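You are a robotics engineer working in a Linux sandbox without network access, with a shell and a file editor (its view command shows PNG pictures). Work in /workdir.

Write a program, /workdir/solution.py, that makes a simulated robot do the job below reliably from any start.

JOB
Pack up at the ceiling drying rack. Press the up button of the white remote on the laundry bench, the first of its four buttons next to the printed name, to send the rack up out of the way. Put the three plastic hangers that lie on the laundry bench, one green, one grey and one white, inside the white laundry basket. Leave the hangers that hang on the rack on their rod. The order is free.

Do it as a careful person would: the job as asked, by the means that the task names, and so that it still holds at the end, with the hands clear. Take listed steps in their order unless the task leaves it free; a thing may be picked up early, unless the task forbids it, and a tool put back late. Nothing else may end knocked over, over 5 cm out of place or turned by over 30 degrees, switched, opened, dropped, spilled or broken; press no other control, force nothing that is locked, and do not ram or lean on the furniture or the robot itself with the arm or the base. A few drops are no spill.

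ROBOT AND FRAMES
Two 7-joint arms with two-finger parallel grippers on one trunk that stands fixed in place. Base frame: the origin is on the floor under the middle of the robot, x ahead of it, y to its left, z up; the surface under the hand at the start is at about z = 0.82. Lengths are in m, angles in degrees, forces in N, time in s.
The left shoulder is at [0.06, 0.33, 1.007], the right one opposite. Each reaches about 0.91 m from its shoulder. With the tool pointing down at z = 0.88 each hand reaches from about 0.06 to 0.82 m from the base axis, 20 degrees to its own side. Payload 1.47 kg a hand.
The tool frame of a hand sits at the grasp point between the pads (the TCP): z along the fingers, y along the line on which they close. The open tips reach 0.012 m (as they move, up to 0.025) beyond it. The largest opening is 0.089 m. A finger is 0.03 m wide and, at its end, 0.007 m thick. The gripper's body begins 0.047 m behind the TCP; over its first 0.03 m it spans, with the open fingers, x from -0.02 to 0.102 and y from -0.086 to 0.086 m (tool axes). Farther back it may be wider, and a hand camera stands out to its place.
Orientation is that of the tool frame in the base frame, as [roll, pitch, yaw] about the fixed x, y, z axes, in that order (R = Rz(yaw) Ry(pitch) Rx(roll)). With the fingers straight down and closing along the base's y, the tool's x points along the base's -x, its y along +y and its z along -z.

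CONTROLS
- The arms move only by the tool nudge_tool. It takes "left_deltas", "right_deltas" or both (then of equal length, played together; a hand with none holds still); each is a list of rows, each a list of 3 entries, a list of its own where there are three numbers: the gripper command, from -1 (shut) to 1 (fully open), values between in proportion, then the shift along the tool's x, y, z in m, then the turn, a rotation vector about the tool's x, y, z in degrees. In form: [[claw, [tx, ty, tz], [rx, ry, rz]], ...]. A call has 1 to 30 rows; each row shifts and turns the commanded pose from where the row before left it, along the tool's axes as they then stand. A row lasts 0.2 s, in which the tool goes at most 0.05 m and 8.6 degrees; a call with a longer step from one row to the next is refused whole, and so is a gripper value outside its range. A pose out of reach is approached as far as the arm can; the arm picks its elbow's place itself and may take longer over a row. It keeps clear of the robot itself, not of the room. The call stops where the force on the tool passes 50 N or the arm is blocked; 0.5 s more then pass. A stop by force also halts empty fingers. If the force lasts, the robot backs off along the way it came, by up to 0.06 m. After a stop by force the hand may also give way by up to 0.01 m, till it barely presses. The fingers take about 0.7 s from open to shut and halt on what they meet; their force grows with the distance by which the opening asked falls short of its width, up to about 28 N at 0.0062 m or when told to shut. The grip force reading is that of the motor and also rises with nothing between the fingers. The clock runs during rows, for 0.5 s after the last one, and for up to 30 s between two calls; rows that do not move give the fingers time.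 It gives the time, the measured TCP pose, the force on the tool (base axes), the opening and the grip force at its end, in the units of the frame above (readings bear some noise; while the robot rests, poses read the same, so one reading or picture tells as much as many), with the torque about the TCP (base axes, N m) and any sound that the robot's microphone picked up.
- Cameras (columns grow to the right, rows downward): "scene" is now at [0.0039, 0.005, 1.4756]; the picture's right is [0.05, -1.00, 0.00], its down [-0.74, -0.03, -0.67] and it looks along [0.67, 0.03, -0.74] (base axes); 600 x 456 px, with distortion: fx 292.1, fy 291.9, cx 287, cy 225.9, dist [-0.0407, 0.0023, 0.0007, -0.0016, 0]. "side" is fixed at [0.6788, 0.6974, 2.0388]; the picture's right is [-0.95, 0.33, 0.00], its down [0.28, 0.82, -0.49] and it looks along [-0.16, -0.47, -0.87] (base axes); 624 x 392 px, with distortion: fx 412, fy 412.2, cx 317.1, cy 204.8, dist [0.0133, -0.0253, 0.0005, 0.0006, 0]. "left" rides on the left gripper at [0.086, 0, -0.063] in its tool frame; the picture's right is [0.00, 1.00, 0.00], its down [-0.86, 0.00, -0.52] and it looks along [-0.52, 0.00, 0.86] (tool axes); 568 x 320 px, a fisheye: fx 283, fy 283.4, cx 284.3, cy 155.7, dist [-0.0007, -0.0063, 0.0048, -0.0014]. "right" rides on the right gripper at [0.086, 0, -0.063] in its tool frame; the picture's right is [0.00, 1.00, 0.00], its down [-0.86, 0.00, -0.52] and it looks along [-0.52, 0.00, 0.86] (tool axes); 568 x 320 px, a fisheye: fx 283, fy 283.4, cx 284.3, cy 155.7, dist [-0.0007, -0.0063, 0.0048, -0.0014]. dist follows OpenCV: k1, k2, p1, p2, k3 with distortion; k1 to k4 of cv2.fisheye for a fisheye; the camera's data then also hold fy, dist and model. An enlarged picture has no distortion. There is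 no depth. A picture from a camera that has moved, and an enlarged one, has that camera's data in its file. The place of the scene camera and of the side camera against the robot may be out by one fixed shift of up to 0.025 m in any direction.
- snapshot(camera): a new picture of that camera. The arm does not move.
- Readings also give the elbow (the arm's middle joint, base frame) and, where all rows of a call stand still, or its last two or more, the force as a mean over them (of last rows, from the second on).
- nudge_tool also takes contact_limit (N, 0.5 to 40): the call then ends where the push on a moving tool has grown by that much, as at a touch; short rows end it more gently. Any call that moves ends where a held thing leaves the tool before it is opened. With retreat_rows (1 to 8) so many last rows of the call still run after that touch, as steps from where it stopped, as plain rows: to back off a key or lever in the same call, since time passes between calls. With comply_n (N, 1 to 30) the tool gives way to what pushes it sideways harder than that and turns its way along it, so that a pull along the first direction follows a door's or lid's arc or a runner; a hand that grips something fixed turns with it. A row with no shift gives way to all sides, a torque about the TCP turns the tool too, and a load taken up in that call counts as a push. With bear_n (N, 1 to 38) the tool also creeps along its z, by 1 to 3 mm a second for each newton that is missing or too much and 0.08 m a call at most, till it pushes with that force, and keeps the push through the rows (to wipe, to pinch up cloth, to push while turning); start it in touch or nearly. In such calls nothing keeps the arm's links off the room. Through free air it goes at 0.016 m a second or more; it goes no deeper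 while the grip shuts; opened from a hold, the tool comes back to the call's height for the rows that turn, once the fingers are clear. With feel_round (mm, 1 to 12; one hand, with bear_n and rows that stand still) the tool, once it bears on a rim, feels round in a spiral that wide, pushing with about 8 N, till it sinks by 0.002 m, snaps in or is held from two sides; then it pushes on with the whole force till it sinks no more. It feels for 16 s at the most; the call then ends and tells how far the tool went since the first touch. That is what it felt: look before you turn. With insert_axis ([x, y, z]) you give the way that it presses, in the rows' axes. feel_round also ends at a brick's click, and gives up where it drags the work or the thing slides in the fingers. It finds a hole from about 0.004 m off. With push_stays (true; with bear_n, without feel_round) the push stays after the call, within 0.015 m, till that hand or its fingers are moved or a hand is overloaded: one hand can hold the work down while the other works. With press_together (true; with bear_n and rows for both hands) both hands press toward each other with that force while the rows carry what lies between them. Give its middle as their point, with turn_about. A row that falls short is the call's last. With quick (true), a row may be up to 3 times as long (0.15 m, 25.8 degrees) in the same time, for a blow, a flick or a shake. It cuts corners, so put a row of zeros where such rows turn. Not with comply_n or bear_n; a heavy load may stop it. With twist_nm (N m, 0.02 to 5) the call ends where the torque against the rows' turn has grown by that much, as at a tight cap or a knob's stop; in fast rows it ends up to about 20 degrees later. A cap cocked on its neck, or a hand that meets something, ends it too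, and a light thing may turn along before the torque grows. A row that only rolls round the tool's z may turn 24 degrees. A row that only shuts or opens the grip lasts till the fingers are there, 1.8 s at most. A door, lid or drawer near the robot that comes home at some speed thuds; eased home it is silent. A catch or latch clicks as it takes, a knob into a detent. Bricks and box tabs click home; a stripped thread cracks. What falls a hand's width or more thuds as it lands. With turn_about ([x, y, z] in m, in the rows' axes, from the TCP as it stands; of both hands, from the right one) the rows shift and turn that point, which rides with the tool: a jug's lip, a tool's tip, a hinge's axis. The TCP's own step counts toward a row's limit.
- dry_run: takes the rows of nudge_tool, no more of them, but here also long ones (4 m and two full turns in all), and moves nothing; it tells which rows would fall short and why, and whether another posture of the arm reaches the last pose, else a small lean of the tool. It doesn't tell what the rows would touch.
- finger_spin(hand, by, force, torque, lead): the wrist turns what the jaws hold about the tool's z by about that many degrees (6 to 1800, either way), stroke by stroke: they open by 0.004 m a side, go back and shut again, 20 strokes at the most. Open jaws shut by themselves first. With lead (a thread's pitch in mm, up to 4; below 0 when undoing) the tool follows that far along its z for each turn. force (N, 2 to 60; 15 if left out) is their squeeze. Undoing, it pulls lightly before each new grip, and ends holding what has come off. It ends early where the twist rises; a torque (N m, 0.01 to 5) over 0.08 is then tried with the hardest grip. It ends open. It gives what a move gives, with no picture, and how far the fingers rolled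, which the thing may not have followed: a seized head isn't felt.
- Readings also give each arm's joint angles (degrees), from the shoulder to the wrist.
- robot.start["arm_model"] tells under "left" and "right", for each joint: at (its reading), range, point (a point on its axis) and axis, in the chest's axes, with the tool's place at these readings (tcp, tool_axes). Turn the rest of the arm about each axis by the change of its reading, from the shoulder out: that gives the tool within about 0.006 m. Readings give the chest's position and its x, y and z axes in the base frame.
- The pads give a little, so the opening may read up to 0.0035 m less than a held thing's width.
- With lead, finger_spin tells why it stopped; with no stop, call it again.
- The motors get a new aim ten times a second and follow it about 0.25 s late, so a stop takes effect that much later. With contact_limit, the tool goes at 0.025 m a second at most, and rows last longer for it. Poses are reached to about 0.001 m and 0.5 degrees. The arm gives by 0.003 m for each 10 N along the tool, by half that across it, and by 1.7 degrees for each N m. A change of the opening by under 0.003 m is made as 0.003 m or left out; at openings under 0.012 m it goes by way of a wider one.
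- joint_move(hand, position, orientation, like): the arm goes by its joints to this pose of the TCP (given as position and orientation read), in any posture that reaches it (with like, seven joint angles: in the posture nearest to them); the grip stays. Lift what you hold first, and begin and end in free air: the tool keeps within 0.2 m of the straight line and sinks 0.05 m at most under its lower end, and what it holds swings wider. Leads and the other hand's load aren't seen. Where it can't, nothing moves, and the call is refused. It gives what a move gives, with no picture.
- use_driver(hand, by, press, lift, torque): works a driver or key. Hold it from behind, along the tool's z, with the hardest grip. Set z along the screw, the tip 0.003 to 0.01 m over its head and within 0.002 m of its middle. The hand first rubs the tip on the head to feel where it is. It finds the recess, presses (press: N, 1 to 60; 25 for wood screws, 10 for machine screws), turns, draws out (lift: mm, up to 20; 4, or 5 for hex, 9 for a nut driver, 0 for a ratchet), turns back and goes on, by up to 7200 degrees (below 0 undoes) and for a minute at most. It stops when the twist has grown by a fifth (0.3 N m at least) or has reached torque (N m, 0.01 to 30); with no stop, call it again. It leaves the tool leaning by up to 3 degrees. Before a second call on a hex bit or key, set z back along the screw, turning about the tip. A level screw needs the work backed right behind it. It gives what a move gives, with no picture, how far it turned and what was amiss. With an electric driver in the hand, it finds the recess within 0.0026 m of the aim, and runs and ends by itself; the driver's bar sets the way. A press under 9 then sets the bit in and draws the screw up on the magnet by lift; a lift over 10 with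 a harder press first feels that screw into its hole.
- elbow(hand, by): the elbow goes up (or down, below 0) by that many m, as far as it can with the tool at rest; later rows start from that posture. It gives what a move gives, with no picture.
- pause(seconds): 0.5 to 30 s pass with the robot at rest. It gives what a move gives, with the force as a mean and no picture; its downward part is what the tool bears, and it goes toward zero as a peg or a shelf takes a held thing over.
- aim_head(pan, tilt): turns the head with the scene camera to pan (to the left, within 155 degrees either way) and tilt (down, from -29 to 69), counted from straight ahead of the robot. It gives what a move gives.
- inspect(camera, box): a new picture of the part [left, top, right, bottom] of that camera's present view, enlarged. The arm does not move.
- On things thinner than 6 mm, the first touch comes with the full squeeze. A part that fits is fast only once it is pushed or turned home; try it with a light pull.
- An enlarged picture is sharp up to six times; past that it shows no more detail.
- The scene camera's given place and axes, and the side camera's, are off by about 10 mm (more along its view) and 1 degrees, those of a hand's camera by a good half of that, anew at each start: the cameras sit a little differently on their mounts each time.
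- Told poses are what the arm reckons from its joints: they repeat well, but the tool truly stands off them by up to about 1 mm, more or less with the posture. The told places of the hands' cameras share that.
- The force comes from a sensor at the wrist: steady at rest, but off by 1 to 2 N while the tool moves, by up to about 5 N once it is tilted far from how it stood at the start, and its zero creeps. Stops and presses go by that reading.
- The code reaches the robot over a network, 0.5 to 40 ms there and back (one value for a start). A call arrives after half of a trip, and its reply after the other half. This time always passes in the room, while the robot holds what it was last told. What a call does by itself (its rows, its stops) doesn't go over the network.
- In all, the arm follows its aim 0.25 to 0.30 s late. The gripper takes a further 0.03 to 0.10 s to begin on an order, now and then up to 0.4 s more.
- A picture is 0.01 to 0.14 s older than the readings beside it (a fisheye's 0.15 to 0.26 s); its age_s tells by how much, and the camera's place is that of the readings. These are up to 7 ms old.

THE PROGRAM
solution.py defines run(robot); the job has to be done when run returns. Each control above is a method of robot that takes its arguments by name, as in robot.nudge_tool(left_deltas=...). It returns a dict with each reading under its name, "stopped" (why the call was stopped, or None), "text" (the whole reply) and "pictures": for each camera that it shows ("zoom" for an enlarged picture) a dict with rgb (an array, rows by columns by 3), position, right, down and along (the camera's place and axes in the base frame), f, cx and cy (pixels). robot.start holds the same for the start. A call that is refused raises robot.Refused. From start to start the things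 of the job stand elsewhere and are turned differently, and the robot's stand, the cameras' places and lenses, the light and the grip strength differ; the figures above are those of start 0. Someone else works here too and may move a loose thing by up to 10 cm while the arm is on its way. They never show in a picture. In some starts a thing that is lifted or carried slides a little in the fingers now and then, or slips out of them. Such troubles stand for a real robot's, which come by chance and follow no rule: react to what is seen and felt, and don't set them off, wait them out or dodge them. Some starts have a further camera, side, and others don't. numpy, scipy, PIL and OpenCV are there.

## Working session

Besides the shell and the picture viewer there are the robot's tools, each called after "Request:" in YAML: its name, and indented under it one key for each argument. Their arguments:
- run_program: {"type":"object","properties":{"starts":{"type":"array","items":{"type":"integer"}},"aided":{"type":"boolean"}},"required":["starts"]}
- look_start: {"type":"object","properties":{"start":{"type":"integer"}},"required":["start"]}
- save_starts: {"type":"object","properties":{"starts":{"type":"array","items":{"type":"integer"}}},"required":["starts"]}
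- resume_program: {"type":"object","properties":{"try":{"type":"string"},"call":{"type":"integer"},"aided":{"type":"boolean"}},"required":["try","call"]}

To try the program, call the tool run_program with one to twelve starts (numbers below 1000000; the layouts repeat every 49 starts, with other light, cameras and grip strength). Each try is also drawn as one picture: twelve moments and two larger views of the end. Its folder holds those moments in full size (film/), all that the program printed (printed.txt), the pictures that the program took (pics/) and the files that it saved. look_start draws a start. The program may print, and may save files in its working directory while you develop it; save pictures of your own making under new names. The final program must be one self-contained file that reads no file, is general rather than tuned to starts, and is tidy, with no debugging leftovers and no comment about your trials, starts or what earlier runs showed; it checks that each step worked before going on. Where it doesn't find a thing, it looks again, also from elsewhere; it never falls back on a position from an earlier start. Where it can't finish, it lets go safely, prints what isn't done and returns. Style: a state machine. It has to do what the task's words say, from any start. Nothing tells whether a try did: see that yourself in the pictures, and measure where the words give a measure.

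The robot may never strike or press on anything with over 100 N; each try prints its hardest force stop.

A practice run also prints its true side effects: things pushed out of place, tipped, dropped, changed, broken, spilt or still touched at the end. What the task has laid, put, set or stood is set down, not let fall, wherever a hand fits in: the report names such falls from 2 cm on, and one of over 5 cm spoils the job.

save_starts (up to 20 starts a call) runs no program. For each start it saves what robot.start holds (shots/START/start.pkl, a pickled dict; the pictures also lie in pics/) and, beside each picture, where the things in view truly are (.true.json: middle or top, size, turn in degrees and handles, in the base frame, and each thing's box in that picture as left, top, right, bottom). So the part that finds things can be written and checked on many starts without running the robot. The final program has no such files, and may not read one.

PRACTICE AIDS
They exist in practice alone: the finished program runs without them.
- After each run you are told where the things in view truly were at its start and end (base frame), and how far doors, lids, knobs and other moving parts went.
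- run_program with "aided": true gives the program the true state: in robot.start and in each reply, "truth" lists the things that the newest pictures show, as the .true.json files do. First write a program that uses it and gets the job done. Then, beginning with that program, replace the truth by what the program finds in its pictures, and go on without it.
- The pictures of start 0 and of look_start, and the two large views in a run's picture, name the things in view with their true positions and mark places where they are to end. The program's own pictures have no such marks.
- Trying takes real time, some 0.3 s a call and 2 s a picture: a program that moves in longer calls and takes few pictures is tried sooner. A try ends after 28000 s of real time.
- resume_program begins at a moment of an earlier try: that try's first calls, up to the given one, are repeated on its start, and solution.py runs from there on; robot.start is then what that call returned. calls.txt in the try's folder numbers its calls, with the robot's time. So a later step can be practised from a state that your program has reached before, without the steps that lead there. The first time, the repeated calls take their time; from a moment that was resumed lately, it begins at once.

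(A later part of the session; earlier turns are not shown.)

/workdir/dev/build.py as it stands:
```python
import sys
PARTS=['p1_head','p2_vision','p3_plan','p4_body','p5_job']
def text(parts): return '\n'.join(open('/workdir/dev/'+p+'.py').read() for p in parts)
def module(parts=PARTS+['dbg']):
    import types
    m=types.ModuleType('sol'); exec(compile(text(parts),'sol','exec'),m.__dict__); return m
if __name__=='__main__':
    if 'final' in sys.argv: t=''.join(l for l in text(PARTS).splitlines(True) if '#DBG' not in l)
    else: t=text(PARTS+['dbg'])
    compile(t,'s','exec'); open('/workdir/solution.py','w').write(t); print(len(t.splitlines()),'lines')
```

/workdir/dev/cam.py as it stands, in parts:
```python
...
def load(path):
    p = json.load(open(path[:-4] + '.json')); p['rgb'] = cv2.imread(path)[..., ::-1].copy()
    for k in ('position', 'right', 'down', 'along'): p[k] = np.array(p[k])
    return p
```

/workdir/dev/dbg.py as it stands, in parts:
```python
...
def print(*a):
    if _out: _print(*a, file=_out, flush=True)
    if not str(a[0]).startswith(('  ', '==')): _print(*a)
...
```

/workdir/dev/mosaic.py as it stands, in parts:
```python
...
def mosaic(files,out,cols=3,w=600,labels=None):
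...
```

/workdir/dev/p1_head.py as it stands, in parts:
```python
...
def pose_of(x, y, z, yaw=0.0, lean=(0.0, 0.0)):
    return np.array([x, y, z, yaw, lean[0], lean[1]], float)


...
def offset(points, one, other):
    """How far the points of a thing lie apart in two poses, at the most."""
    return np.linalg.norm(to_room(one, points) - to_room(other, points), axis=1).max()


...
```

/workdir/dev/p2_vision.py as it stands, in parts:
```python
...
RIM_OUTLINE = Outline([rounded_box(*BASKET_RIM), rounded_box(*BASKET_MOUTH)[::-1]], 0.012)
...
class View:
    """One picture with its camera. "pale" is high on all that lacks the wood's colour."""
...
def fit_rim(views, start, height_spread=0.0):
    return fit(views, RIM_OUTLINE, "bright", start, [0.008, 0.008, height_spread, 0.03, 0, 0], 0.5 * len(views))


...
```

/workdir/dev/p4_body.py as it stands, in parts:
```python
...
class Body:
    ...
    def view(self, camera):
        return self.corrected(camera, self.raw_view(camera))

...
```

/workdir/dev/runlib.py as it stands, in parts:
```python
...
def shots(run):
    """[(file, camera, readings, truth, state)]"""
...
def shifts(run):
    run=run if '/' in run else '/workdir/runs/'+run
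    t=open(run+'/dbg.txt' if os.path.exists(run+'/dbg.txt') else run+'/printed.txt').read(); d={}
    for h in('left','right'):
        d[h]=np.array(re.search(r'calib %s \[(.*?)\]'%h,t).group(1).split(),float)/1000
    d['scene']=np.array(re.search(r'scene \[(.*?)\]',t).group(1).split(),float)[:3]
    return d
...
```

```bash
cd /workdir/dev; cat mosaic.py; cat cam.py | head -30; cat > t15.py <<'E'
import sys,build,runlib,cv2,numpy as np
m=build.module()
for run in sys.argv[1:]:
    S=runlib.shots(run)
    import re
    t=open('/workdir/runs/'+run+'/dbg.txt').read()
    b=np.array(re.search(r'basket \[(.*?)\]',t).group(1).split(),float); basket=m.pose_of(*b)
    for s in S:
        if s['cam']!='scene': continue
        v,_=runlib.view(m,s)
        if v.axes[2,2]>-0.3: continue
        p,sc=m.fit_rim([v],basket)
        print(run,s['f'][-14:],s['state'],(p-basket)[:4]*1000,'%.2f'%sc,'off %.1f'%(1000*m.offset(m.RIM_OUTLINE.points,p,basket)), s['r']['head pan, tilt'], v.position, v.axes[:,2])
E
python t15.py 014_start3 014_start20 014_start6
```

```text
import sys,cv2,numpy as np
def mosaic(files,out,cols=3,w=600,labels=None):
    ims=[]
    for i,f in enumerate(files):
        im=cv2.imread(f) if isinstance(f,str) else f
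        im=cv2.resize(im,(w,int(im.shape[0]*w/im.shape[1])),interpolation=cv2.INTER_AREA if w<im.shape[1] else cv2.INTER_CUBIC)
        if labels: cv2.putText(im,str(labels[i]),(5,22),0,0.7,(0,0,255),2)
        ims.append(im)
    h=max(i.shape[0] for i in ims)
    ims=[np.pad(i,((0,h-i.shape[0]),(0,0),(0,0))) for i in ims]
    while len(ims)%cols: ims.append(np.zeros_like(ims[0]))
    cv2.imwrite(out,np.vstack([np.hstack(ims[i:i+cols]) for i in range(0,len(ims),cols)]))
import numpy as np, cv2, json
def project(pic, P):
    d = np.asarray(P, float) - np.asarray(pic['position'])
    x, y, z = d @ np.asarray(pic['right']), d @ np.asarray(pic['down']), d @ np.asarray(pic['along'])
    k = pic.get('dist'); model = pic.get('model')
    if model == 'fisheye':
        r = np.hypot(x, y) + 1e-12; t = np.arctan2(r, z); t2 = t * t
        s = t * (1 + t2 * (k[0] + t2 * (k[1] + t2 * (k[2] + t2 * k[3])))) / r
        a, b, ok = x * s, y * s, t < 1.15
    else:
        zz = np.maximum(z, 1e-6); a, b = x / zz, y / zz; r2 = a * a + b * b; ok = (z > 0) & (r2 < 2.6)
        if k is not None:
            s = 1 + r2 * (k[0] + r2 * (k[1] + r2 * k[4]))
            a, b = a * s + 2 * k[2] * a * b + k[3] * (r2 + 2 * a * a), b * s + k[2] * (r2 + 2 * b * b) + 2 * k[3] * a * b
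    u, v = pic['cx'] + pic['f'] * a, pic['cy'] + pic.get('fy', pic['f']) * b
    h, w = pic['rgb'].shape[:2]
    return u, v, ok & (u >= 0) & (v >= 0) & (u <= w - 1) & (v <= h - 1)
def ortho(pic, c, yaw, us, vs, z):
    a = np.radians(yaw); ex = np.array([np.cos(a), np.sin(a), 0]); ey = np.array([-np.sin(a), np.cos(a), 0])
    U, V = np.meshgrid(us, vs)
    P = np.array([c[0], c[1], z]) + U[..., None] * ex + V[..., None] * ey
    u, v, ok = project(pic, P)
    im = cv2.remap(pic['rgb'], u.astype('f4'), v.astype('f4'), cv2.INTER_CUBIC); im[~ok] = 0
    return im
def load(path):
    p = json.load(open(path[:-4] + '.json')); p['rgb'] = cv2.imread(path)[..., ::-1].copy()
    for k in ('position', 'right', 'down', 'along'): p[k] = np.array(p[k])
    return pTraceback (most recent call last):
  File "/workdir/dev/t15.py", line 4, in <module>
    S=runlib.shots(run)
  File "/workdir/dev/runlib.py", line 7, in shots
    log=pickle.load(open(run+'/log.pkl','rb')); fs=[f for f in sorted(glob.glob(run+'/pics/*.png')) if not os.path.basename(f).startswith('000')]
                    ~~~~^^^^^^^^^^^^^^^^^^^^^
FileNotFoundError: [Errno 2] No such file or directory: '/workdir/runs/014_start3/log.pkl'
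```

```bash
cd /workdir/dev; cat > t15.py <<'E'
import sys,build,runlib,cv2,numpy as np,glob,re
from cam import load
m=build.module()
for run in sys.argv[1:]:
    t=open('/workdir/runs/'+run+'/dbg.txt').read()
    b=np.array(re.search(r'basket \[(.*?)\]',t).group(1).split(),float); basket=m.pose_of(*b)
    sh=runlib.shifts(run)['scene']
    for f in sorted(glob.glob('/workdir/runs/'+run+'/pics/*scene.png'))[1:]:
        v=m.View(load(f)); v.position=v.position+sh
        if v.axes[2,2]>-0.3: continue
        p,sc=m.fit_rim([v],basket)
        print(run,f[-14:],(p-basket)[:4]*1000,'%.2f'%sc,'off %.1f'%(1000*m.offset(m.RIM_OUTLINE.points,p,basket)), v.position, v.axes[:,2])
E
python t15.py 014_start3 014_start20 014_start6
python -c "
from mosaic import mosaic
import glob
mosaic(['/workdir/runs/014_start3/pics/019_scene.png','/workdir/runs/014_start3/pics/045_scene.png',sorted(glob.glob('/workdir/runs/014_start20/pics/*scene.png'))[-1],'/workdir/runs/014_start3/pics/024_left.png','/workdir/runs/014_start3/pics/026_left.png',sorted(glob.glob('/workdir/runs/014_start20/pics/*right.png'))[-1]],'m1.png')"
```

```text
014_start3 /012_scene.png [-0.175  0.673  0.     8.516] 0.51 off 3.4 [-0.01  -0.019  1.44 ] [ 0.669 -0.    -0.743]
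014_start3 /019_scene.png [-0.506  0.815  0.     8.115] 0.50 off 3.5 [-0.011 -0.019  1.44 ] [ 0.669 -0.    -0.744]
014_start3 /045_scene.png [-26.168   1.274   0.      8.151] 0.51 off 27.9 [-0.01  -0.019  1.44 ] [ 0.67  -0.    -0.743]
014_start20 /012_scene.png [ 0.892  0.092  0.    -4.124] 0.64 off 2.1 [-0.008  0.016  1.47 ] [ 0.67  -0.001 -0.743]
014_start20 /019_scene.png [ 1.037  0.764  0.    -7.753] 0.62 off 3.4 [-0.009  0.016  1.47 ] [ 0.669 -0.001 -0.744]
014_start20 /045_scene.png [ 0.86  -0.168  0.    -5.251] 0.66 off 2.5 [-0.008  0.016  1.47 ] [ 0.67  -0.001 -0.742]
014_start20 /049_scene.png [ 0.737 -0.111  0.    -6.045] 0.65 off 2.6 [-0.008  0.016  1.47 ] [ 0.67  -0.001 -0.742]
014_start20 /059_scene.png [ 0.784  0.027  0.    -5.032] 0.66 off 2.3 [-0.008  0.016  1.47 ] [ 0.67  -0.001 -0.742]
014_start20 /063_scene.png [ 0.852 -0.139  0.    -5.357] 0.54 off 2.5 [-0.008  0.016  1.47 ] [ 0.67  -0.001 -0.742]
014_start20 /071_scene.png [ 2.132 -0.685  0.    -3.519] 0.56 off 3.3 [-0.008  0.016  1.47 ] [ 0.67  -0.001 -0.742]
014_start20 /074_scene.png [ 2.028 -0.61   0.    -1.676] 0.65 off 2.6 [-0.008  0.016  1.47 ] [ 0.67  -0.001 -0.742]
014_start20 /079_scene.png [ 2.08  -0.607  0.    -2.938] 0.65 off 3.1 [-0.008  0.016  1.47 ] [ 0.67  -0.001 -0.742]
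014_start20 /088_scene.png [ 0.515 -3.993  0.     6.11 ] 0.58 off 5.9 [-0.008  0.016  1.47 ] [ 0.67  -0.001 -0.742]
014_start20 /091_scene.png [ 1.275 -4.177  0.     2.428] 0.49 off 5.1 [-0.008  0.016  1.47 ] [ 0.67  -0.001 -0.742]
014_start6 /012_scene.png [-0.711  0.103  0.     7.203] 0.78 off 2.8 [-0.012 -0.006  1.476] [ 0.668  0.001 -0.744]
014_start6 /019_scene.png [-0.789  0.071  0.     6.909] 0.77 off 2.7 [-0.012 -0.006  1.476] [ 0.668  0.001 -0.744]
014_start6 /045_scene.png [-0.826  0.116  0.     6.606] 0.79 off 2.7 [-0.012 -0.006  1.476] [ 0.67   0.001 -0.743]
014_start6 /049_scene.png [-0.895  0.078  0.     6.365] 0.79 off 2.6 [-0.012 -0.006  1.476] [ 0.67   0.001 -0.743]
014_start6 /059_scene.png [-0.821  0.023  0.     6.058] 0.79 off 2.5 [-0.012 -0.006  1.476] [ 0.67   0.001 -0.743]
014_start6 /063_scene.png [-0.961  0.192  0.     6.266] 0.72 off 2.7 [-0.012 -0.006  1.476] [ 0.67   0.001 -0.743]
014_start6 /071_scene.png [-0.717  0.139  0.     5.617] 0.70 off 2.3 [-0.012 -0.006  1.476] [ 0.67   0.001 -0.743]
014_start6 /074_scene.png [-0.661  0.123  0.     5.795] 0.78 off 2.3 [-0.012 -0.006  1.476] [ 0.67   0.001 -0.743]
014_start6 /079_scene.png [-0.887  0.095  0.     6.503] 0.78 off 2.7 [-0.012 -0.006  1.476] [ 0.67   0.001 -0.743]
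014_start6 /088_scene.png [-0.841  0.11   0.     6.731] 0.78 off 2.7 [-0.012 -0.006  1.476] [ 0.67   0.001 -0.743]
014_start6 /091_scene.png [-0.84   0.122  0.     6.979] 0.67 off 2.8 [-0.012 -0.006  1.476] [ 0.67   0.001 -0.743]
014_start6 /099_scene.png [-0.799 -0.008  0.     7.792] 0.67 off 2.9 [-0.012 -0.006  1.476] [ 0.67   0.001 -0.743]
014_start6 /102_scene.png [-0.805  0.226  0.     6.221] 0.78 off 2.6 [-0.012 -0.006  1.476] [ 0.67   0.001 -0.743]
014_start6 /106_scene.png [-0.882  0.075  0.     6.467] 0.78 off 2.7 [-0.012 -0.006  1.476] [ 0.67   0.001 -0.743]
014_start6 /115_scene.png [-0.883  0.141  0.     6.708] 0.78 off 2.8 [-0.012 -0.006  1.476] [ 0.67   0.001 -0.743]
014_start6 /118_scene.png [-0.937 -0.01   0.     7.88 ] 0.69 off 3.1 [-0.012 -0.006  1.476] [ 0.67   0.001 -0.743]
014_start6 /126_scene.png [-0.806  0.     0.     8.545] 0.66 off 3.2 [-0.012 -0.006  1.476] [ 0.67   0.001 -0.743]
014_start6 /129_scene.png [-0.892  0.14   0.     6.788] 0.79 off 2.8 [-0.012 -0.006  1.476] [ 0.67   0.001 -0.743]
014_start6 /132_scene.png [-0.737  0.115  0.     6.199] 0.79 off 2.5 [-0.012 -0.006  1.476] [ 0.67   0.001 -0.743]
```

View /workdir/dev/m1.png

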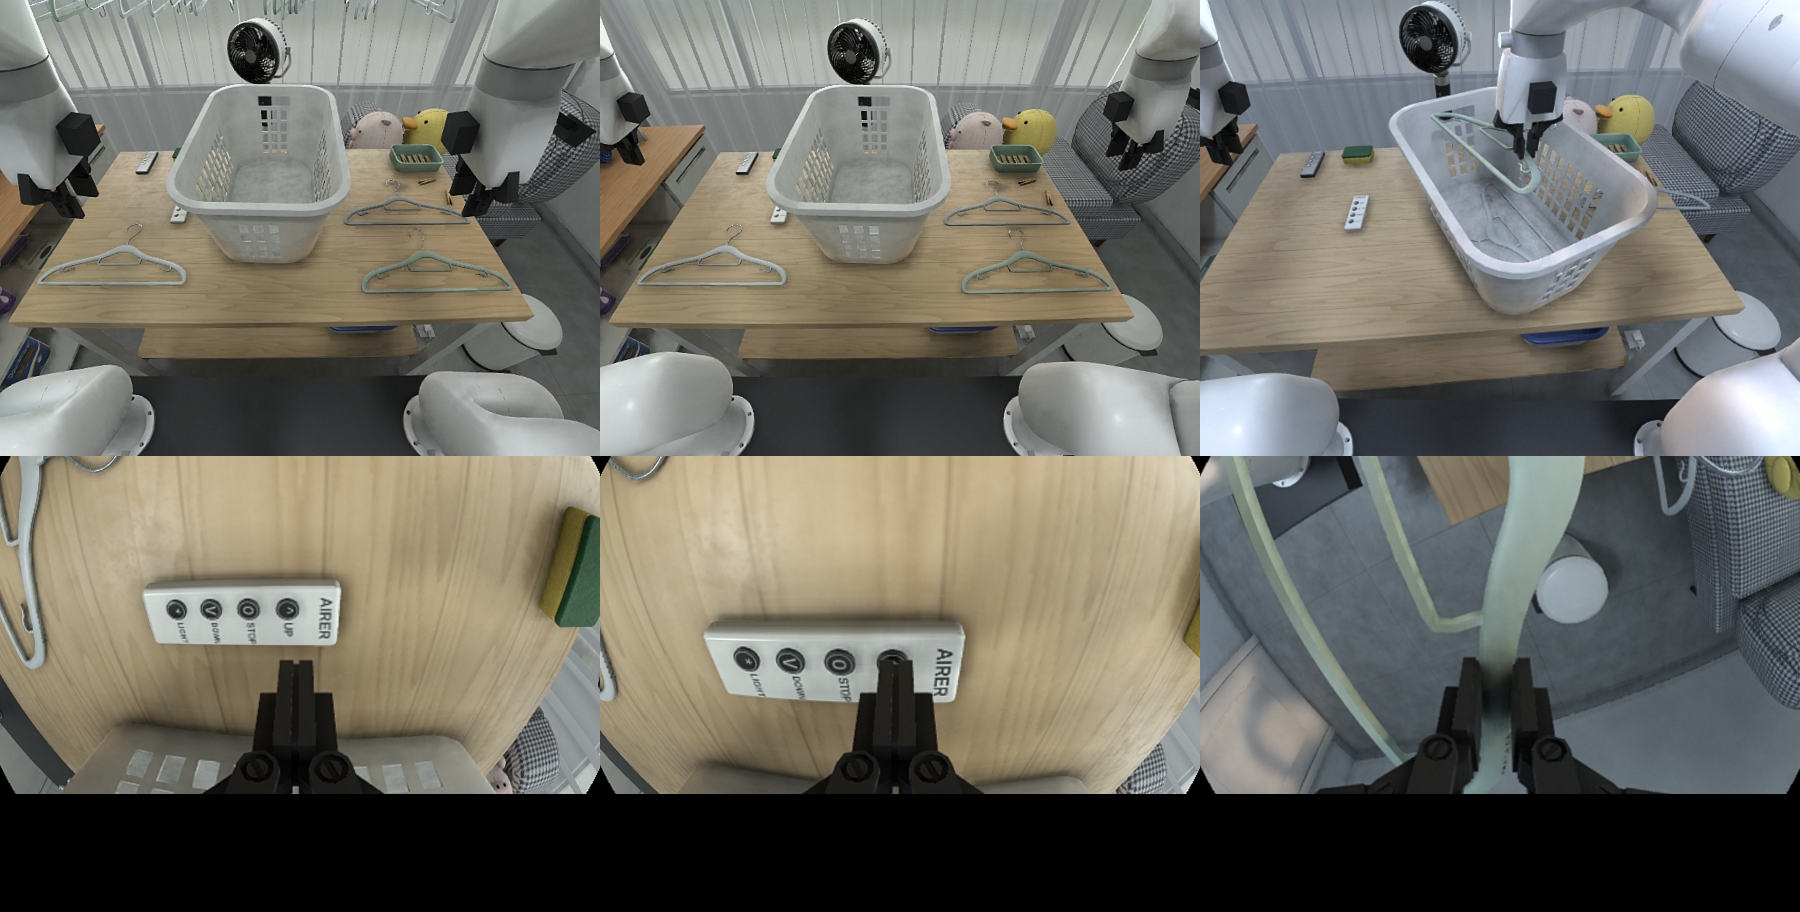

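```bash
cd /workdir/dev; ls ../runs | grep -E "start(8|57|106)$"; python - <<'E'
import pickle,json,glob
for s in (8,57,106):
    st=pickle.load(open('/workdir/shots/%d/start.pkl'%s,'rb'))
    print(s,{k:v for k,v in st.items() if k.startswith(('left_','right_')) and 'elbow' not in k})
    t=json.load(open(glob.glob('/workdir/shots/%d/pics/*scene.true.json'%s)[0]))
    for x in (t if isinstance(t,list) else t['things']):
        if 'basket' in x['name']: print(x)
L=pickle.load(open('/workdir/runs/014_start8/log.pkl','rb'))
for i,(n,kw,r,s) in enumerate(L[:3]):
    print(i,n,s,str(kw)[:300],r.get('text'))
E
python -c "
from mosaic import mosaic
import glob
f=sorted(glob.glob('/workdir/shots/8/pics/*.png'));print(f)
mosaic(f,'m1.png',cols=2,w=800)"
```

```text
014_start8
8 {'left_position': [0.3472, 0.2586, 1.0464], 'left_orientation': [171.1, -5.6, -2.5], 'left_contact_force': [1.8, 1.7, 0.1], 'left_wrist_torque': [0.29, 1.21, 0.33], 'left_finger_gap': 0.0424, 'left_gripper_force': 0.0, 'left_joint angles': [4.0, -42.4, 2.5, 141.4, 10.6, 75.1, 0.8], 'right_position': [0.305, -0.2871, 0.9662], 'right_orientation': [-179.2, 5.5, 5.1], 'right_contact_force': [0.0, 0.0, 0.0], 'right_wrist_torque': [0.0, 0.0, 0.0], 'right_finger_gap': 0.0888, 'right_gripper_force': 0.2, 'right_joint angles': [3.9, -41.0, 4.1, 150.8, 3.8, 75.6, 0.7]}
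{'name': 'laundry basket', 'centre': [0.504, 0.036, 1.028], 'size': [0.58, 0.39, 0.27], 'yaw': 165.0, 'tilt': 24, 'foot_top_z': [0.775, 1.281], 'handles': [[0.734, -0.069, 1.199], [0.205, 0.073, 1.076]], 'box': [149, -9, 396, 264]}
57 {'left_position': [0.3473, 0.2578, 1.0458], 'left_orientation': [171.2, -5.5, -2.7], 'left_contact_force': [1.8, 1.6, 0.0], 'left_wrist_torque': [0.31, 1.21, 0.29], 'left_finger_gap': 0.0424, 'left_gripper_force': 0.1, 'left_joint angles': [4.1, -42.3, 2.6, 141.4, 10.6, 75.1, 0.8], 'right_position': [0.3056, -0.2875, 0.9667], 'right_orientation': [-179.2, 5.3, 5.2], 'right_contact_force': [0.0, 0.0, 0.0], 'right_wrist_torque': [0.0, 0.0, 0.0], 'right_finger_gap': 0.0888, 'right_gripper_force': 0.0, 'right_joint angles': [3.9, -41.1, 4.0, 150.8, 3.8, 75.6, 0.6]}
{'name': 'laundry basket', 'centre': [0.504, 0.036, 1.028], 'size': [0.58, 0.39, 0.27], 'yaw': 165.0, 'tilt': 24, 'foot_top_z': [0.775, 1.281], 'handles': [[0.734, -0.069, 1.199], [0.205, 0.073, 1.076]], 'box': [157, 9, 404, 281]}
106 {'left_position': [0.3475, 0.258, 1.0468], 'left_orientation': [171.0, -5.6, -2.6], 'left_contact_force': [1.8, 1.5, 0.0], 'left_wrist_torque': [0.32, 1.21, 0.29], 'left_finger_gap': 0.0425, 'left_gripper_force': 0.0, 'left_joint angles': [4.0, -42.4, 2.5, 141.4, 10.7, 75.1, 0.7], 'right_position': [0.3052, -0.2868, 0.9663], 'right_orientation': [-179.2, 5.4, 5.2], 'right_contact_force': [0.0, 0.0, 0.0], 'right_wrist_torque': [0.0, 0.0, 0.0], 'right_finger_gap': 0.0887, 'right_gripper_force': 0.0, 'right_joint angles': [3.9, -41.0, 4.1, 150.8, 3.8, 75.6, 0.7]}
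{'name': 'laundry basket', 'centre': [0.504, 0.036, 1.028], 'size': [0.58, 0.39, 0.27], 'yaw': 165.0, 'tilt': 24, 'foot_top_z': [0.775, 1.281], 'handles': [[0.734, -0.069, 1.199], [0.205, 0.073, 1.076]], 'box': [174, 44, 406, 299]}
0 start  {} time: 0.0
left_position: [0.3472, 0.2586, 1.0464]
left_orientation: [171.1, -5.6, -2.5]
left_contact_force: [1.8, 1.7, 0.1]
left_wrist_torque: [0.29, 1.21, 0.33]
left_finger_gap: 0.0424
left_gripper_force: 0.0
left_joint angles: [4.0, -42.4, 2.5, 141.4, 10.6, 75.1, 0.8]
left_elbow: [-0.099, 0.3389, 1.2588]
right_position: [0.305, -0.2871, 0.9662]
right_orientation: [-179.2, 5.5, 5.1]
right_contact_force: [0.0, 0.0, 0.0]
right_wrist_torque: [0.0, 0.0, 0.0]
right_finger_gap: 0.0888
right_gripper_force: 0.2
right_joint angles: [3.9, -41.0, 4.1, 150.8, 3.8, 75.6, 0.7]
right_elbow: [-0.093, -0.3369, 1.2621]
chest position: [0.0001, 0.0001, 1.0071]
chest axes: [[1.0, 0.0, -0.0001], [0.0, 1.0, 0.0], [0.0001, 0.0, 1.0]]
head pan, tilt: [2.0, 56.5]
1 nudge_tool RAISE_HANDS {'left_deltas': [[1.0, [-0.00034272007481438984, -0.007787060693341509, -0.001253434687021807], [0.0, 0.0, 0.0]], [1.0, [-0.0003427200748143874, -0.007787060693341455, -0.001253434687021798], [0.0, 0.0, 0.0]], [1.0, [-0.00034272007481438984, -0.007787060693341509, -0.001253434687021807], [0.0, 0.0,  time: 1.2
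left_position: [0.2499, 0.5693, 1.3368]
left_orientation: [-19.7, 52.4, 92.1]
left_contact_force: [-1.9, 1.2, -12.7]
left_wrist_torque: [0.98, 0.59, -0.2]
left_finger_gap: 0.0032
left_gripper_force: 0.0
left_joint angles: [-8.8, -35.1, 3.0, 149.4, -116.2, 118.9, -64.6]
left_elbow: [-0.064, 0.3081, 1.2772]
right_position: [0.3473, -0.346, 1.0118]
right_orientation: [-175.2, -3.3, -22.6]
right_contact_force: [-2.2, -2.1, 2.5]
right_wrist_torque: [0.22, -0.27, -0.01]
right_finger_gap: 0.0888
right_gripper_force: 0.0
right_joint angles: [-3.3, -42.1, -2.1, 146.2, 2.2, 71.3, 17.0]
right_elbow: [-0.0979, -0.3232, 1.2601]
left joints allow a turn about the tool's z of: [110.0, -280.0]
chest position: [-0.0011, -0.0001, 1.0072]
chest axes: [[1.0, 0.0003, 0.0011], [-0.0003, 1.0, -0.0001], [-0.0011, 0.0001, 1.0]]
head pan, tilt: [2.0, 56.5]
heard: thud, thud, thud, thud
stops so far: 1
stopped in row 1 (left hand): the arm was blocked; the commanded pose is now the measured one
2 nudge_tool RAISE_HANDS {'right_deltas': [[1.0, [0.003028879662161311, 0.007277553754524992, -0.00043585450352079494], [0.0, 0.0, 0.0]], [1.0, [0.0030288796621612897, 0.007277553754524941, -0.00043585450352079185], [0.0, 0.0, 0.0]], [1.0, [0.003028879662161311, 0.007277553754524992, -0.00043585450352079494], [0.0, 0.0, 0.0 time: 7.7
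left_position: [0.2069, 0.5597, 1.4639]
left_orientation: [-53.1, 46.5, 65.3]
left_contact_force: [-1.3, 0.0, 0.1]
left_wrist_torque: [0.0, 0.06, -0.15]
left_finger_gap: 0.0032
left_gripper_force: 0.0
left_joint angles: [-8.6, -35.3, 3.4, 126.4, -115.3, 118.4, -65.4]
left_elbow: [-0.0649, 0.3081, 1.276]
right_position: [0.3493, -0.4945, 1.0952]
right_orientation: [-175.8, -2.7, -22.7]
right_contact_force: [-0.3, -0.1, -0.3]
right_wrist_torque: [0.02, -0.04, -0.01]
right_finger_gap: 0.0888
right_gripper_force: 0.0
right_joint angles: [-9.6, -31.5, -16.8, 124.1, -4.5, 83.7, -1.3]
right_elbow: [-0.0509, -0.3271, 1.2831]
right joints allow a turn about the tool's z of: [260.0, -250.0]
chest position: [0.0002, -0.0001, 1.007]
chest axes: [[1.0, 0.0, 0.0], [0.0, 1.0, 0.0], [0.0, 0.0, 1.0]]
head pan, tilt: [2.0, 56.5]
stops so far: 1
['/workdir/shots/8/pics/000_left.png', '/workdir/shots/8/pics/000_right.png', '/workdir/shots/8/pics/000_scene.png', '/workdir/shots/8/pics/000_side.png']
```

View /workdir/dev/m1.png

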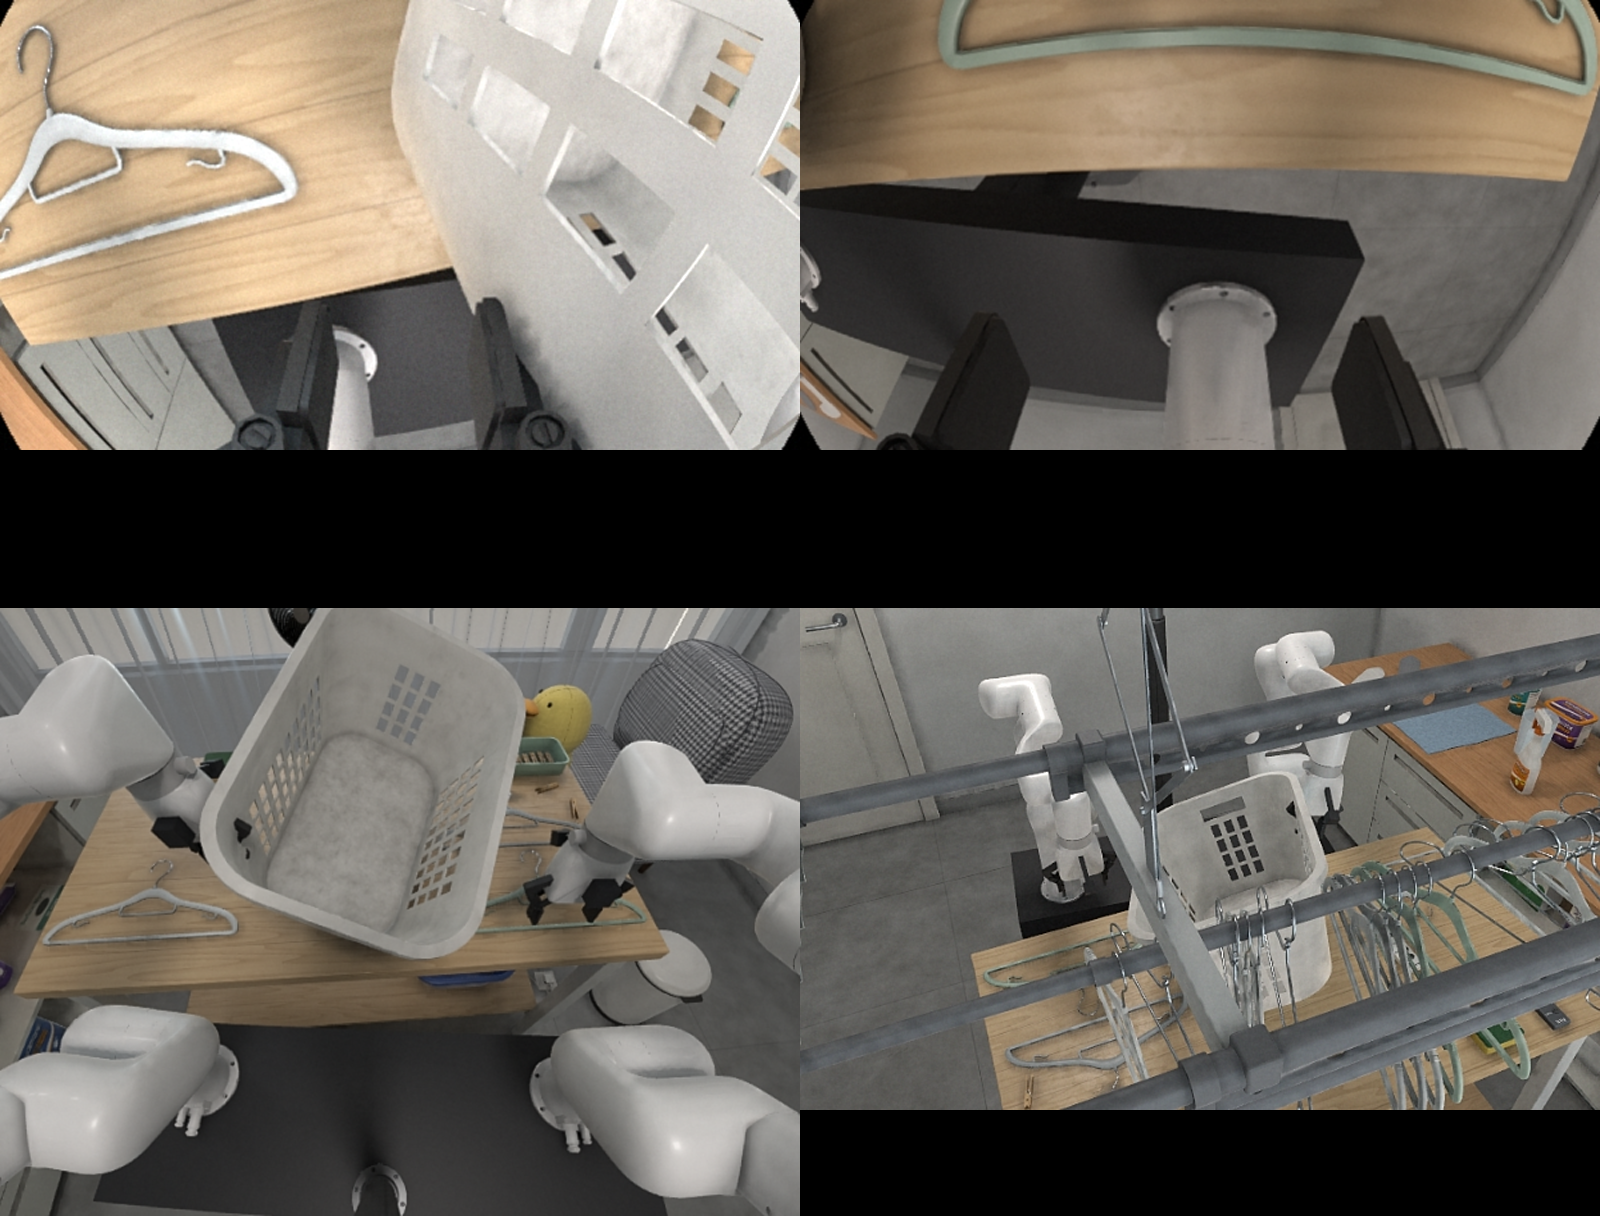

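```bash
cd /workdir; cat > solution.py <<'E'
import numpy as np
def show(n,r):
    b=[t for t in r.get('truth') or [] if 'basket' in t['name']]
    print(n,r.get('time'),r.get('left_position'),r.get('left_orientation'),r.get('left_contact_force'),r.get('left_finger_gap'),r.get('heard'),r.get('stopped'),[(t['centre'],t['yaw'],t['tilt']) for t in b])
def run(robot):
    show('start',robot.start)
    for i in range(3):
        show('pause',robot.pause(seconds=0.5)); show('snap',robot.snapshot(camera='scene'))
    show('shut',robot.nudge_tool(left_deltas=[[-1,[0,0,0],[0,0,0]]]*3)); show('snap',robot.snapshot(camera='scene'))
    show('pause',robot.pause(seconds=1)); show('snap',robot.snapshot(camera='scene'))
E
```

```text
(no output)
```

Request:
run_program:
  starts: [8]
  aided: true

```text
start 8: the program ran to its end; ended at 6 s after 10 calls; force stops 0; side effects: basket on the floor; basket was pushed out of place; basket was dropped, not set down; picture: runs/015_start8/film.png
truly, at the start (base frame, m): rack up button middle [0.625, 0.422, 0.836], slid to -0.0 (shut 0.0, open 0.002); plastic hanger middle [0.468, -0.337, 0.823], turned -84.0 degrees; laundry basket middle [0.504, 0.036, 1.028], turned 165.0 degrees; plastic hanger middle [0.696, -0.303, 0.823], turned -84.0 degrees; plastic hanger middle [0.406, 0.521, 0.823], turned -84.0 degrees; rack light button middle [0.55, 0.414, 0.836], slid to -0.0 (shut 0.0, open 0.002); rack down button middle [0.575, 0.417, 0.836], slid to -0.0 (shut 0.0, open 0.002); drying rack remote middle [0.592, 0.41, 0.827], turned -84.0 degrees; rack stop button middle [0.6, 0.419, 0.836], slid to -0.0 (shut 0.0, open 0.002)
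truly, at the end (base frame, m): rack up button middle [0.625, 0.422, 0.836], slid to -0.0 (shut 0.0, open 0.002); plastic hanger middle [0.468, -0.337, 0.823], turned -84.0 degrees; laundry basket middle [-1.049, -0.148, 0.165], turned -89.0 degrees; plastic hanger middle [0.696, -0.303, 0.823], turned -84.0 degrees; plastic hanger middle [0.406, 0.521, 0.823], turned -84.0 degrees; peg jaw middle [0.732, -0.472, 0.825], turned to -0.0 degrees (shut 0.0, open 16.0); clothes peg middle [0.726, -0.479, 0.825], turned -9.0 degrees
truly, parts that move: rack up button slides from 0 (shut) to 2 (open) mm: -0 at the start, -0 to -0 on the way, -0 at the end; rack light button slides from 0 (shut) to 2 (open) mm: -0 at the start, -0 to -0 on the way, -0 at the end; rack down button slides from 0 (shut) to 2 (open) mm: -0 at the start, -0 to -0 on the way, -0 at the end; rack stop button slides from 0 (shut) to 2 (open) mm: -0 at the start, -0 to -0 on the way, -0 at the end; peg jaw turns from 0 (shut) to 16 (open) degrees: -0 at the start, -0 to -0 on the way, -0 at the end
start 0.0 [0.3472, 0.2586, 1.0464] [171.1, -5.6, -2.5] [1.8, 1.7, 0.1] 0.0424 None None [([0.504, 0.036, 1.028], 165.0, 24)]
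pause 1.2 [0.2493, 0.5693, 1.3338] [-18.6, 52.5, 93.4] [-2.4, -0.2, -12.5] 0.0032 thud, thud, thud, thud stopped (left hand): the arm was blocked; the commanded pose is now the measured one [([-0.923, -0.232, 0.234], -71.0, 30)]
snap None None None None None None None [([-0.923, -0.232, 0.234], -71.0, 30)]
pause 2.2 [0.2064, 0.5604, 1.4642] [-53.2, 46.5, 65.3] [-1.5, 0.0, 0.1] 0.0032 None None [([-0.827, -0.489, 0.272], -106.0, 74)]
snap None None None None None None None [([-0.827, -0.489, 0.272], -106.0, 74)]
pause 3.2 [0.2061, 0.5599, 1.464] [-53.2, 46.5, 65.2] [-1.4, 0.1, 0.2] 0.0032 None None [([-0.934, -0.146, 0.193], -89.0, 43)]
snap None None None None None None None [([-0.935, -0.146, 0.193], -89.0, 43)]
shut 4.3 [0.2062, 0.5599, 1.464] [-53.2, 46.5, 65.2] [-1.2, 0.1, 0.1] 0.0032 None None [([-1.049, -0.148, 0.165], -89.0, 77)]
snap None None None None None None None [([-1.049, -0.148, 0.165], -89.0, 77)]
pause 5.8 [0.2062, 0.5599, 1.464] [-53.2, 46.5, 65.2] [-1.3, 0.1, 0.1] 0.0032 None None [([-1.049, -0.148, 0.165], -89.0, 77)]
snap None None None None None None None [([-1.049, -0.148, 0.165], -89.0, 77)]
```

```bash
cd /workdir/dev; cat data.py; cat t8.py; python - <<'E'
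import pickle,glob,numpy as np
for d in sorted(glob.glob('/workdir/shots/*'),key=lambda d:int(d.split('/')[-1])):
    s=int(d.split('/')[-1])
    if s>48: continue
    st=pickle.load(open(d+'/start.pkl','rb'))
    print(s,np.round(st['left_position'],2),np.round(st['left_orientation']),np.round(st['right_position'],2),np.round(st['right_orientation']),end=' | ' if s%2==0 else '\n')
E
grep -h "remote" ../runs/013_*/printed.txt | cut -c1-100 | head -50
```

```text
import pickle,json,glob,os
import numpy as np
def starts():
    return sorted(int(x) for x in os.listdir('/workdir/shots') if os.path.exists(f'/workdir/shots/{x}/start.pkl'))
def get(n):
    s=pickle.load(open(f'/workdir/shots/{n}/start.pkl','rb')); th={}
    for f in glob.glob(f'/workdir/shots/{n}/pics/*.true.json'):
        for t in json.load(open(f))['things']: th[(t['name'],tuple(t.get('centre',[])))]=t
    return s,list(th.values())
def basket(th):
    b=[t for t in th if t['name']=='laundry basket'][0]; h=np.array(b['handles']); d=h[0]-h[1]
    yaw=(np.degrees(np.arctan2(d[1],d[0]))+90)%180-90
    return b['centre'][0],b['centre'][1],yaw
from build import *; from runlib import *; from mosaic import mosaic; import sys,cv2
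m=module(); DEG=m.DEG
def true_remote(S):
    bs={t['name']:np.array(t['centre'][:2]) for s in S for t in s['truth'] if t['name'].startswith('rack ') and 'button' in t['name']}
    d=bs['rack up button']-bs['rack light button']
    P=m.pose_of(0,0,0.835,np.arctan2(d[1],d[0])); P[:2]=bs['rack up button']-m.to_room(P,np.array([[*m.REMOTE_BUTTONS[0],0]]))[0,:2]
    return P
if __name__=='__main__':
  ims=[]
  for r in sys.argv[1:]:
    S=shots(r)
    S=[s for s in S if s['state'] in('FIND_REMOTE','AIM_AT_BUTTON') and s['cam']=='left']; P=true_remote(S)
    for s in S[:3]:
        v,b=view(m,s)
        u,w=v.project(m.to_room(P,m.remote_outline(m.to_local(P,v.position)).points))
        im=v.picture['rgb'][...,::-1].copy(); k=4
        im=cv2.resize(im,None,fx=k,fy=k,interpolation=cv2.INTER_CUBIC)
        for a,c in zip(u,w): cv2.circle(im,(int((a+.5)*k),int((c+.5)*k)),2,(0,0,255),-1)
        cx,cy=int(u.mean()*k),int(w.mean()*k); h=int(max(np.ptp(u),np.ptp(w))*k*0.7)
        im=np.pad(im,((h,h),(h,h),(0,0)))[cy+h//3:cy+2*h-h//3,cx:cx+2*h]
        ims.append(im)
  mosaic(ims,'m1.png',3,520)
0 [0.3  0.1  1.28] [-180.    0. -180.] [ 0.28 -0.15  1.28] [-180.    0. -180.] | 1 [0.3  0.12 1.28] [180.   0. 180.] [ 0.3  -0.11  1.28] [ 180.    0. -180.]
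2 [0.3  0.1  1.31] [-180.    0.  180.] [ 0.3  -0.11  1.28] [-180.    0.  180.] | 3 [0.29 0.13 1.31] [180.  -0. 180.] [ 0.28 -0.15  1.28] [180.   0. 180.]
4 [0.29 0.13 1.28] [ 180.    0. -180.] [ 0.29 -0.13  1.28] [ 180.    0. -180.] | 5 [0.33 0.21 1.28] [ 180.    0. -180.] [ 0.31 -0.07  1.3 ] [-180.    0. -180.]
6 [0.29 0.14 1.28] [ 180.   -0. -180.] [ 0.3  -0.1   1.28] [-180.    0. -180.] | 7 [0.3  0.1  1.31] [-180.    0. -180.] [ 0.28 -0.16  1.28] [180.   0. 180.]
8 [0.35 0.26 1.05] [171.  -6.  -2.] [ 0.3  -0.29  0.97] [-179.    6.    5.] | 9 [0.27 0.17 1.3 ] [180.   0. 180.] [ 0.3  -0.11  1.28] [180.   0. 180.]
10 [0.3  0.11 1.28] [-180.    0.  180.] [ 0.3  -0.11  1.28] [ 180.    0. -180.] | 11 [0.3  0.11 1.28] [ 180.    0. -180.] [ 0.33 -0.21  1.28] [ 180.    0. -180.]
12 [0.31 0.09 1.28] [180.  -0. 180.] [ 0.28 -0.16  1.32] [180.   0. 180.] | 13 [0.3  0.1  1.28] [-180.    0. -180.] [ 0.29 -0.15  1.28] [180.   0. 180.]
14 [0.31 0.09 1.28] [-180.    0.  180.] [ 0.28 -0.15  1.28] [-180.   -0.  180.] | 15 [0.3  0.12 1.28] [-180.    0.  180.] [ 0.28 -0.15  1.28] [ 180.    0. -180.]
16 [0.31 0.1  1.28] [ 180.    0. -180.] [ 0.3  -0.12  1.28] [-180.    0. -180.] | 17 [0.3  0.12 1.28] [-180.    0. -180.] [ 0.3  -0.12  1.28] [-180.    0. -180.]
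18 [0.3  0.12 1.28] [180.   0. 180.] [ 0.28 -0.15  1.31] [-180.    0.  180.] | 19 [0.31 0.08 1.28] [-180.    0. -180.] [ 0.28 -0.15  1.28] [-180.    0. -180.]
20 [0.28 0.15 1.31] [180.   0. 180.] [ 0.3  -0.12  1.28] [180.   0. 180.] | 22 [0.3  0.1  1.28] [-180.    0.  180.] [ 0.28 -0.15  1.28] [ 180.    0. -180.] | 23 [0.31 0.09 1.28] [-180.    0.  180.] [ 0.25 -0.2   1.32] [-180.    0.  180.]
24 [0.3  0.12 1.28] [-180.    0.  180.] [ 0.29 -0.13  1.28] [-180.    0.  180.] | 25 [0.3  0.1  1.28] [180.   0. 180.] [ 0.27 -0.16  1.31] [180.   0. 180.]
26 [0.3  0.12 1.28] [ 180.    0. -180.] [ 0.33 -0.33  1.28] [ 180.    0. -180.] | 28 [0.29 0.13 1.32] [180.   0. 180.] [ 0.3  -0.11  1.28] [180.   0. 180.] | 29 [0.3  0.11 1.28] [180.   0. 180.] [ 0.29 -0.14  1.28] [-180.    0. -180.]
30 [0.3  0.1  1.28] [ 180.    0. -180.] [ 0.29 -0.15  1.28] [180.   0. 180.] | 31 [0.31 0.09 1.28] [-180.    0.  180.] [ 0.3  -0.12  1.28] [ 180.    0. -180.]
34 [0.29 0.13 1.28] [-180.    0.  180.] [ 0.3  -0.12  1.31] [-180.    0. -180.] | 35 [0.29 0.14 1.28] [-180.    0. -180.] [ 0.3  -0.1   1.28] [-180.    0. -180.]
36 [0.3  0.11 1.28] [-180.    0.  180.] [ 0.33 -0.33  1.28] [-180.    0. -180.] | 37 [0.3  0.11 1.32] [ 180.    0. -180.] [ 0.29 -0.14  1.28] [-180.    0. -180.]
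38 [0.3  0.12 1.28] [180.   0. 180.] [ 0.29 -0.14  1.28] [180.   0. 180.] | 39 [0.29 0.14 1.28] [180.   0. 180.] [ 0.33 -0.33  1.28] [180.   0. 180.]
40 [0.29 0.14 1.28] [180.   0. 180.] [ 0.3  -0.11  1.28] [-180.    0. -180.] | 41 [0.3  0.12 1.28] [-180.    0. -180.] [ 0.29 -0.13  1.28] [ 180.    0. -180.]
42 [0.31 0.07 1.28] [-180.    0. -180.] [ 0.29 -0.13  1.28] [ 180.    0. -180.] | 43 [0.3  0.1  1.28] [-180.    0. -180.] [ 0.28 -0.16  1.33] [180.   0. 180.]
44 [0.31 0.1  1.28] [-180.    0. -180.] [ 0.3  -0.1   1.28] [180.   0. 180.] | 45 [0.31 0.09 1.28] [-180.    0. -180.] [ 0.28 -0.15  1.28] [180.   0. 180.]
46 [0.31 0.06 1.28] [-180.    0.  180.] [ 0.34 -0.2   1.28] [-180.   -0. -180.] | 47 [0.29 0.13 1.28] [-180.    0. -180.] [ 0.28 -0.15  1.32] [-180.    0. -180.]
48 [0.3  0.1  1.28] [ 180.    0. -180.] [ 0.29 -0.13  1.28] [-180.   -0. -180.] | 
```

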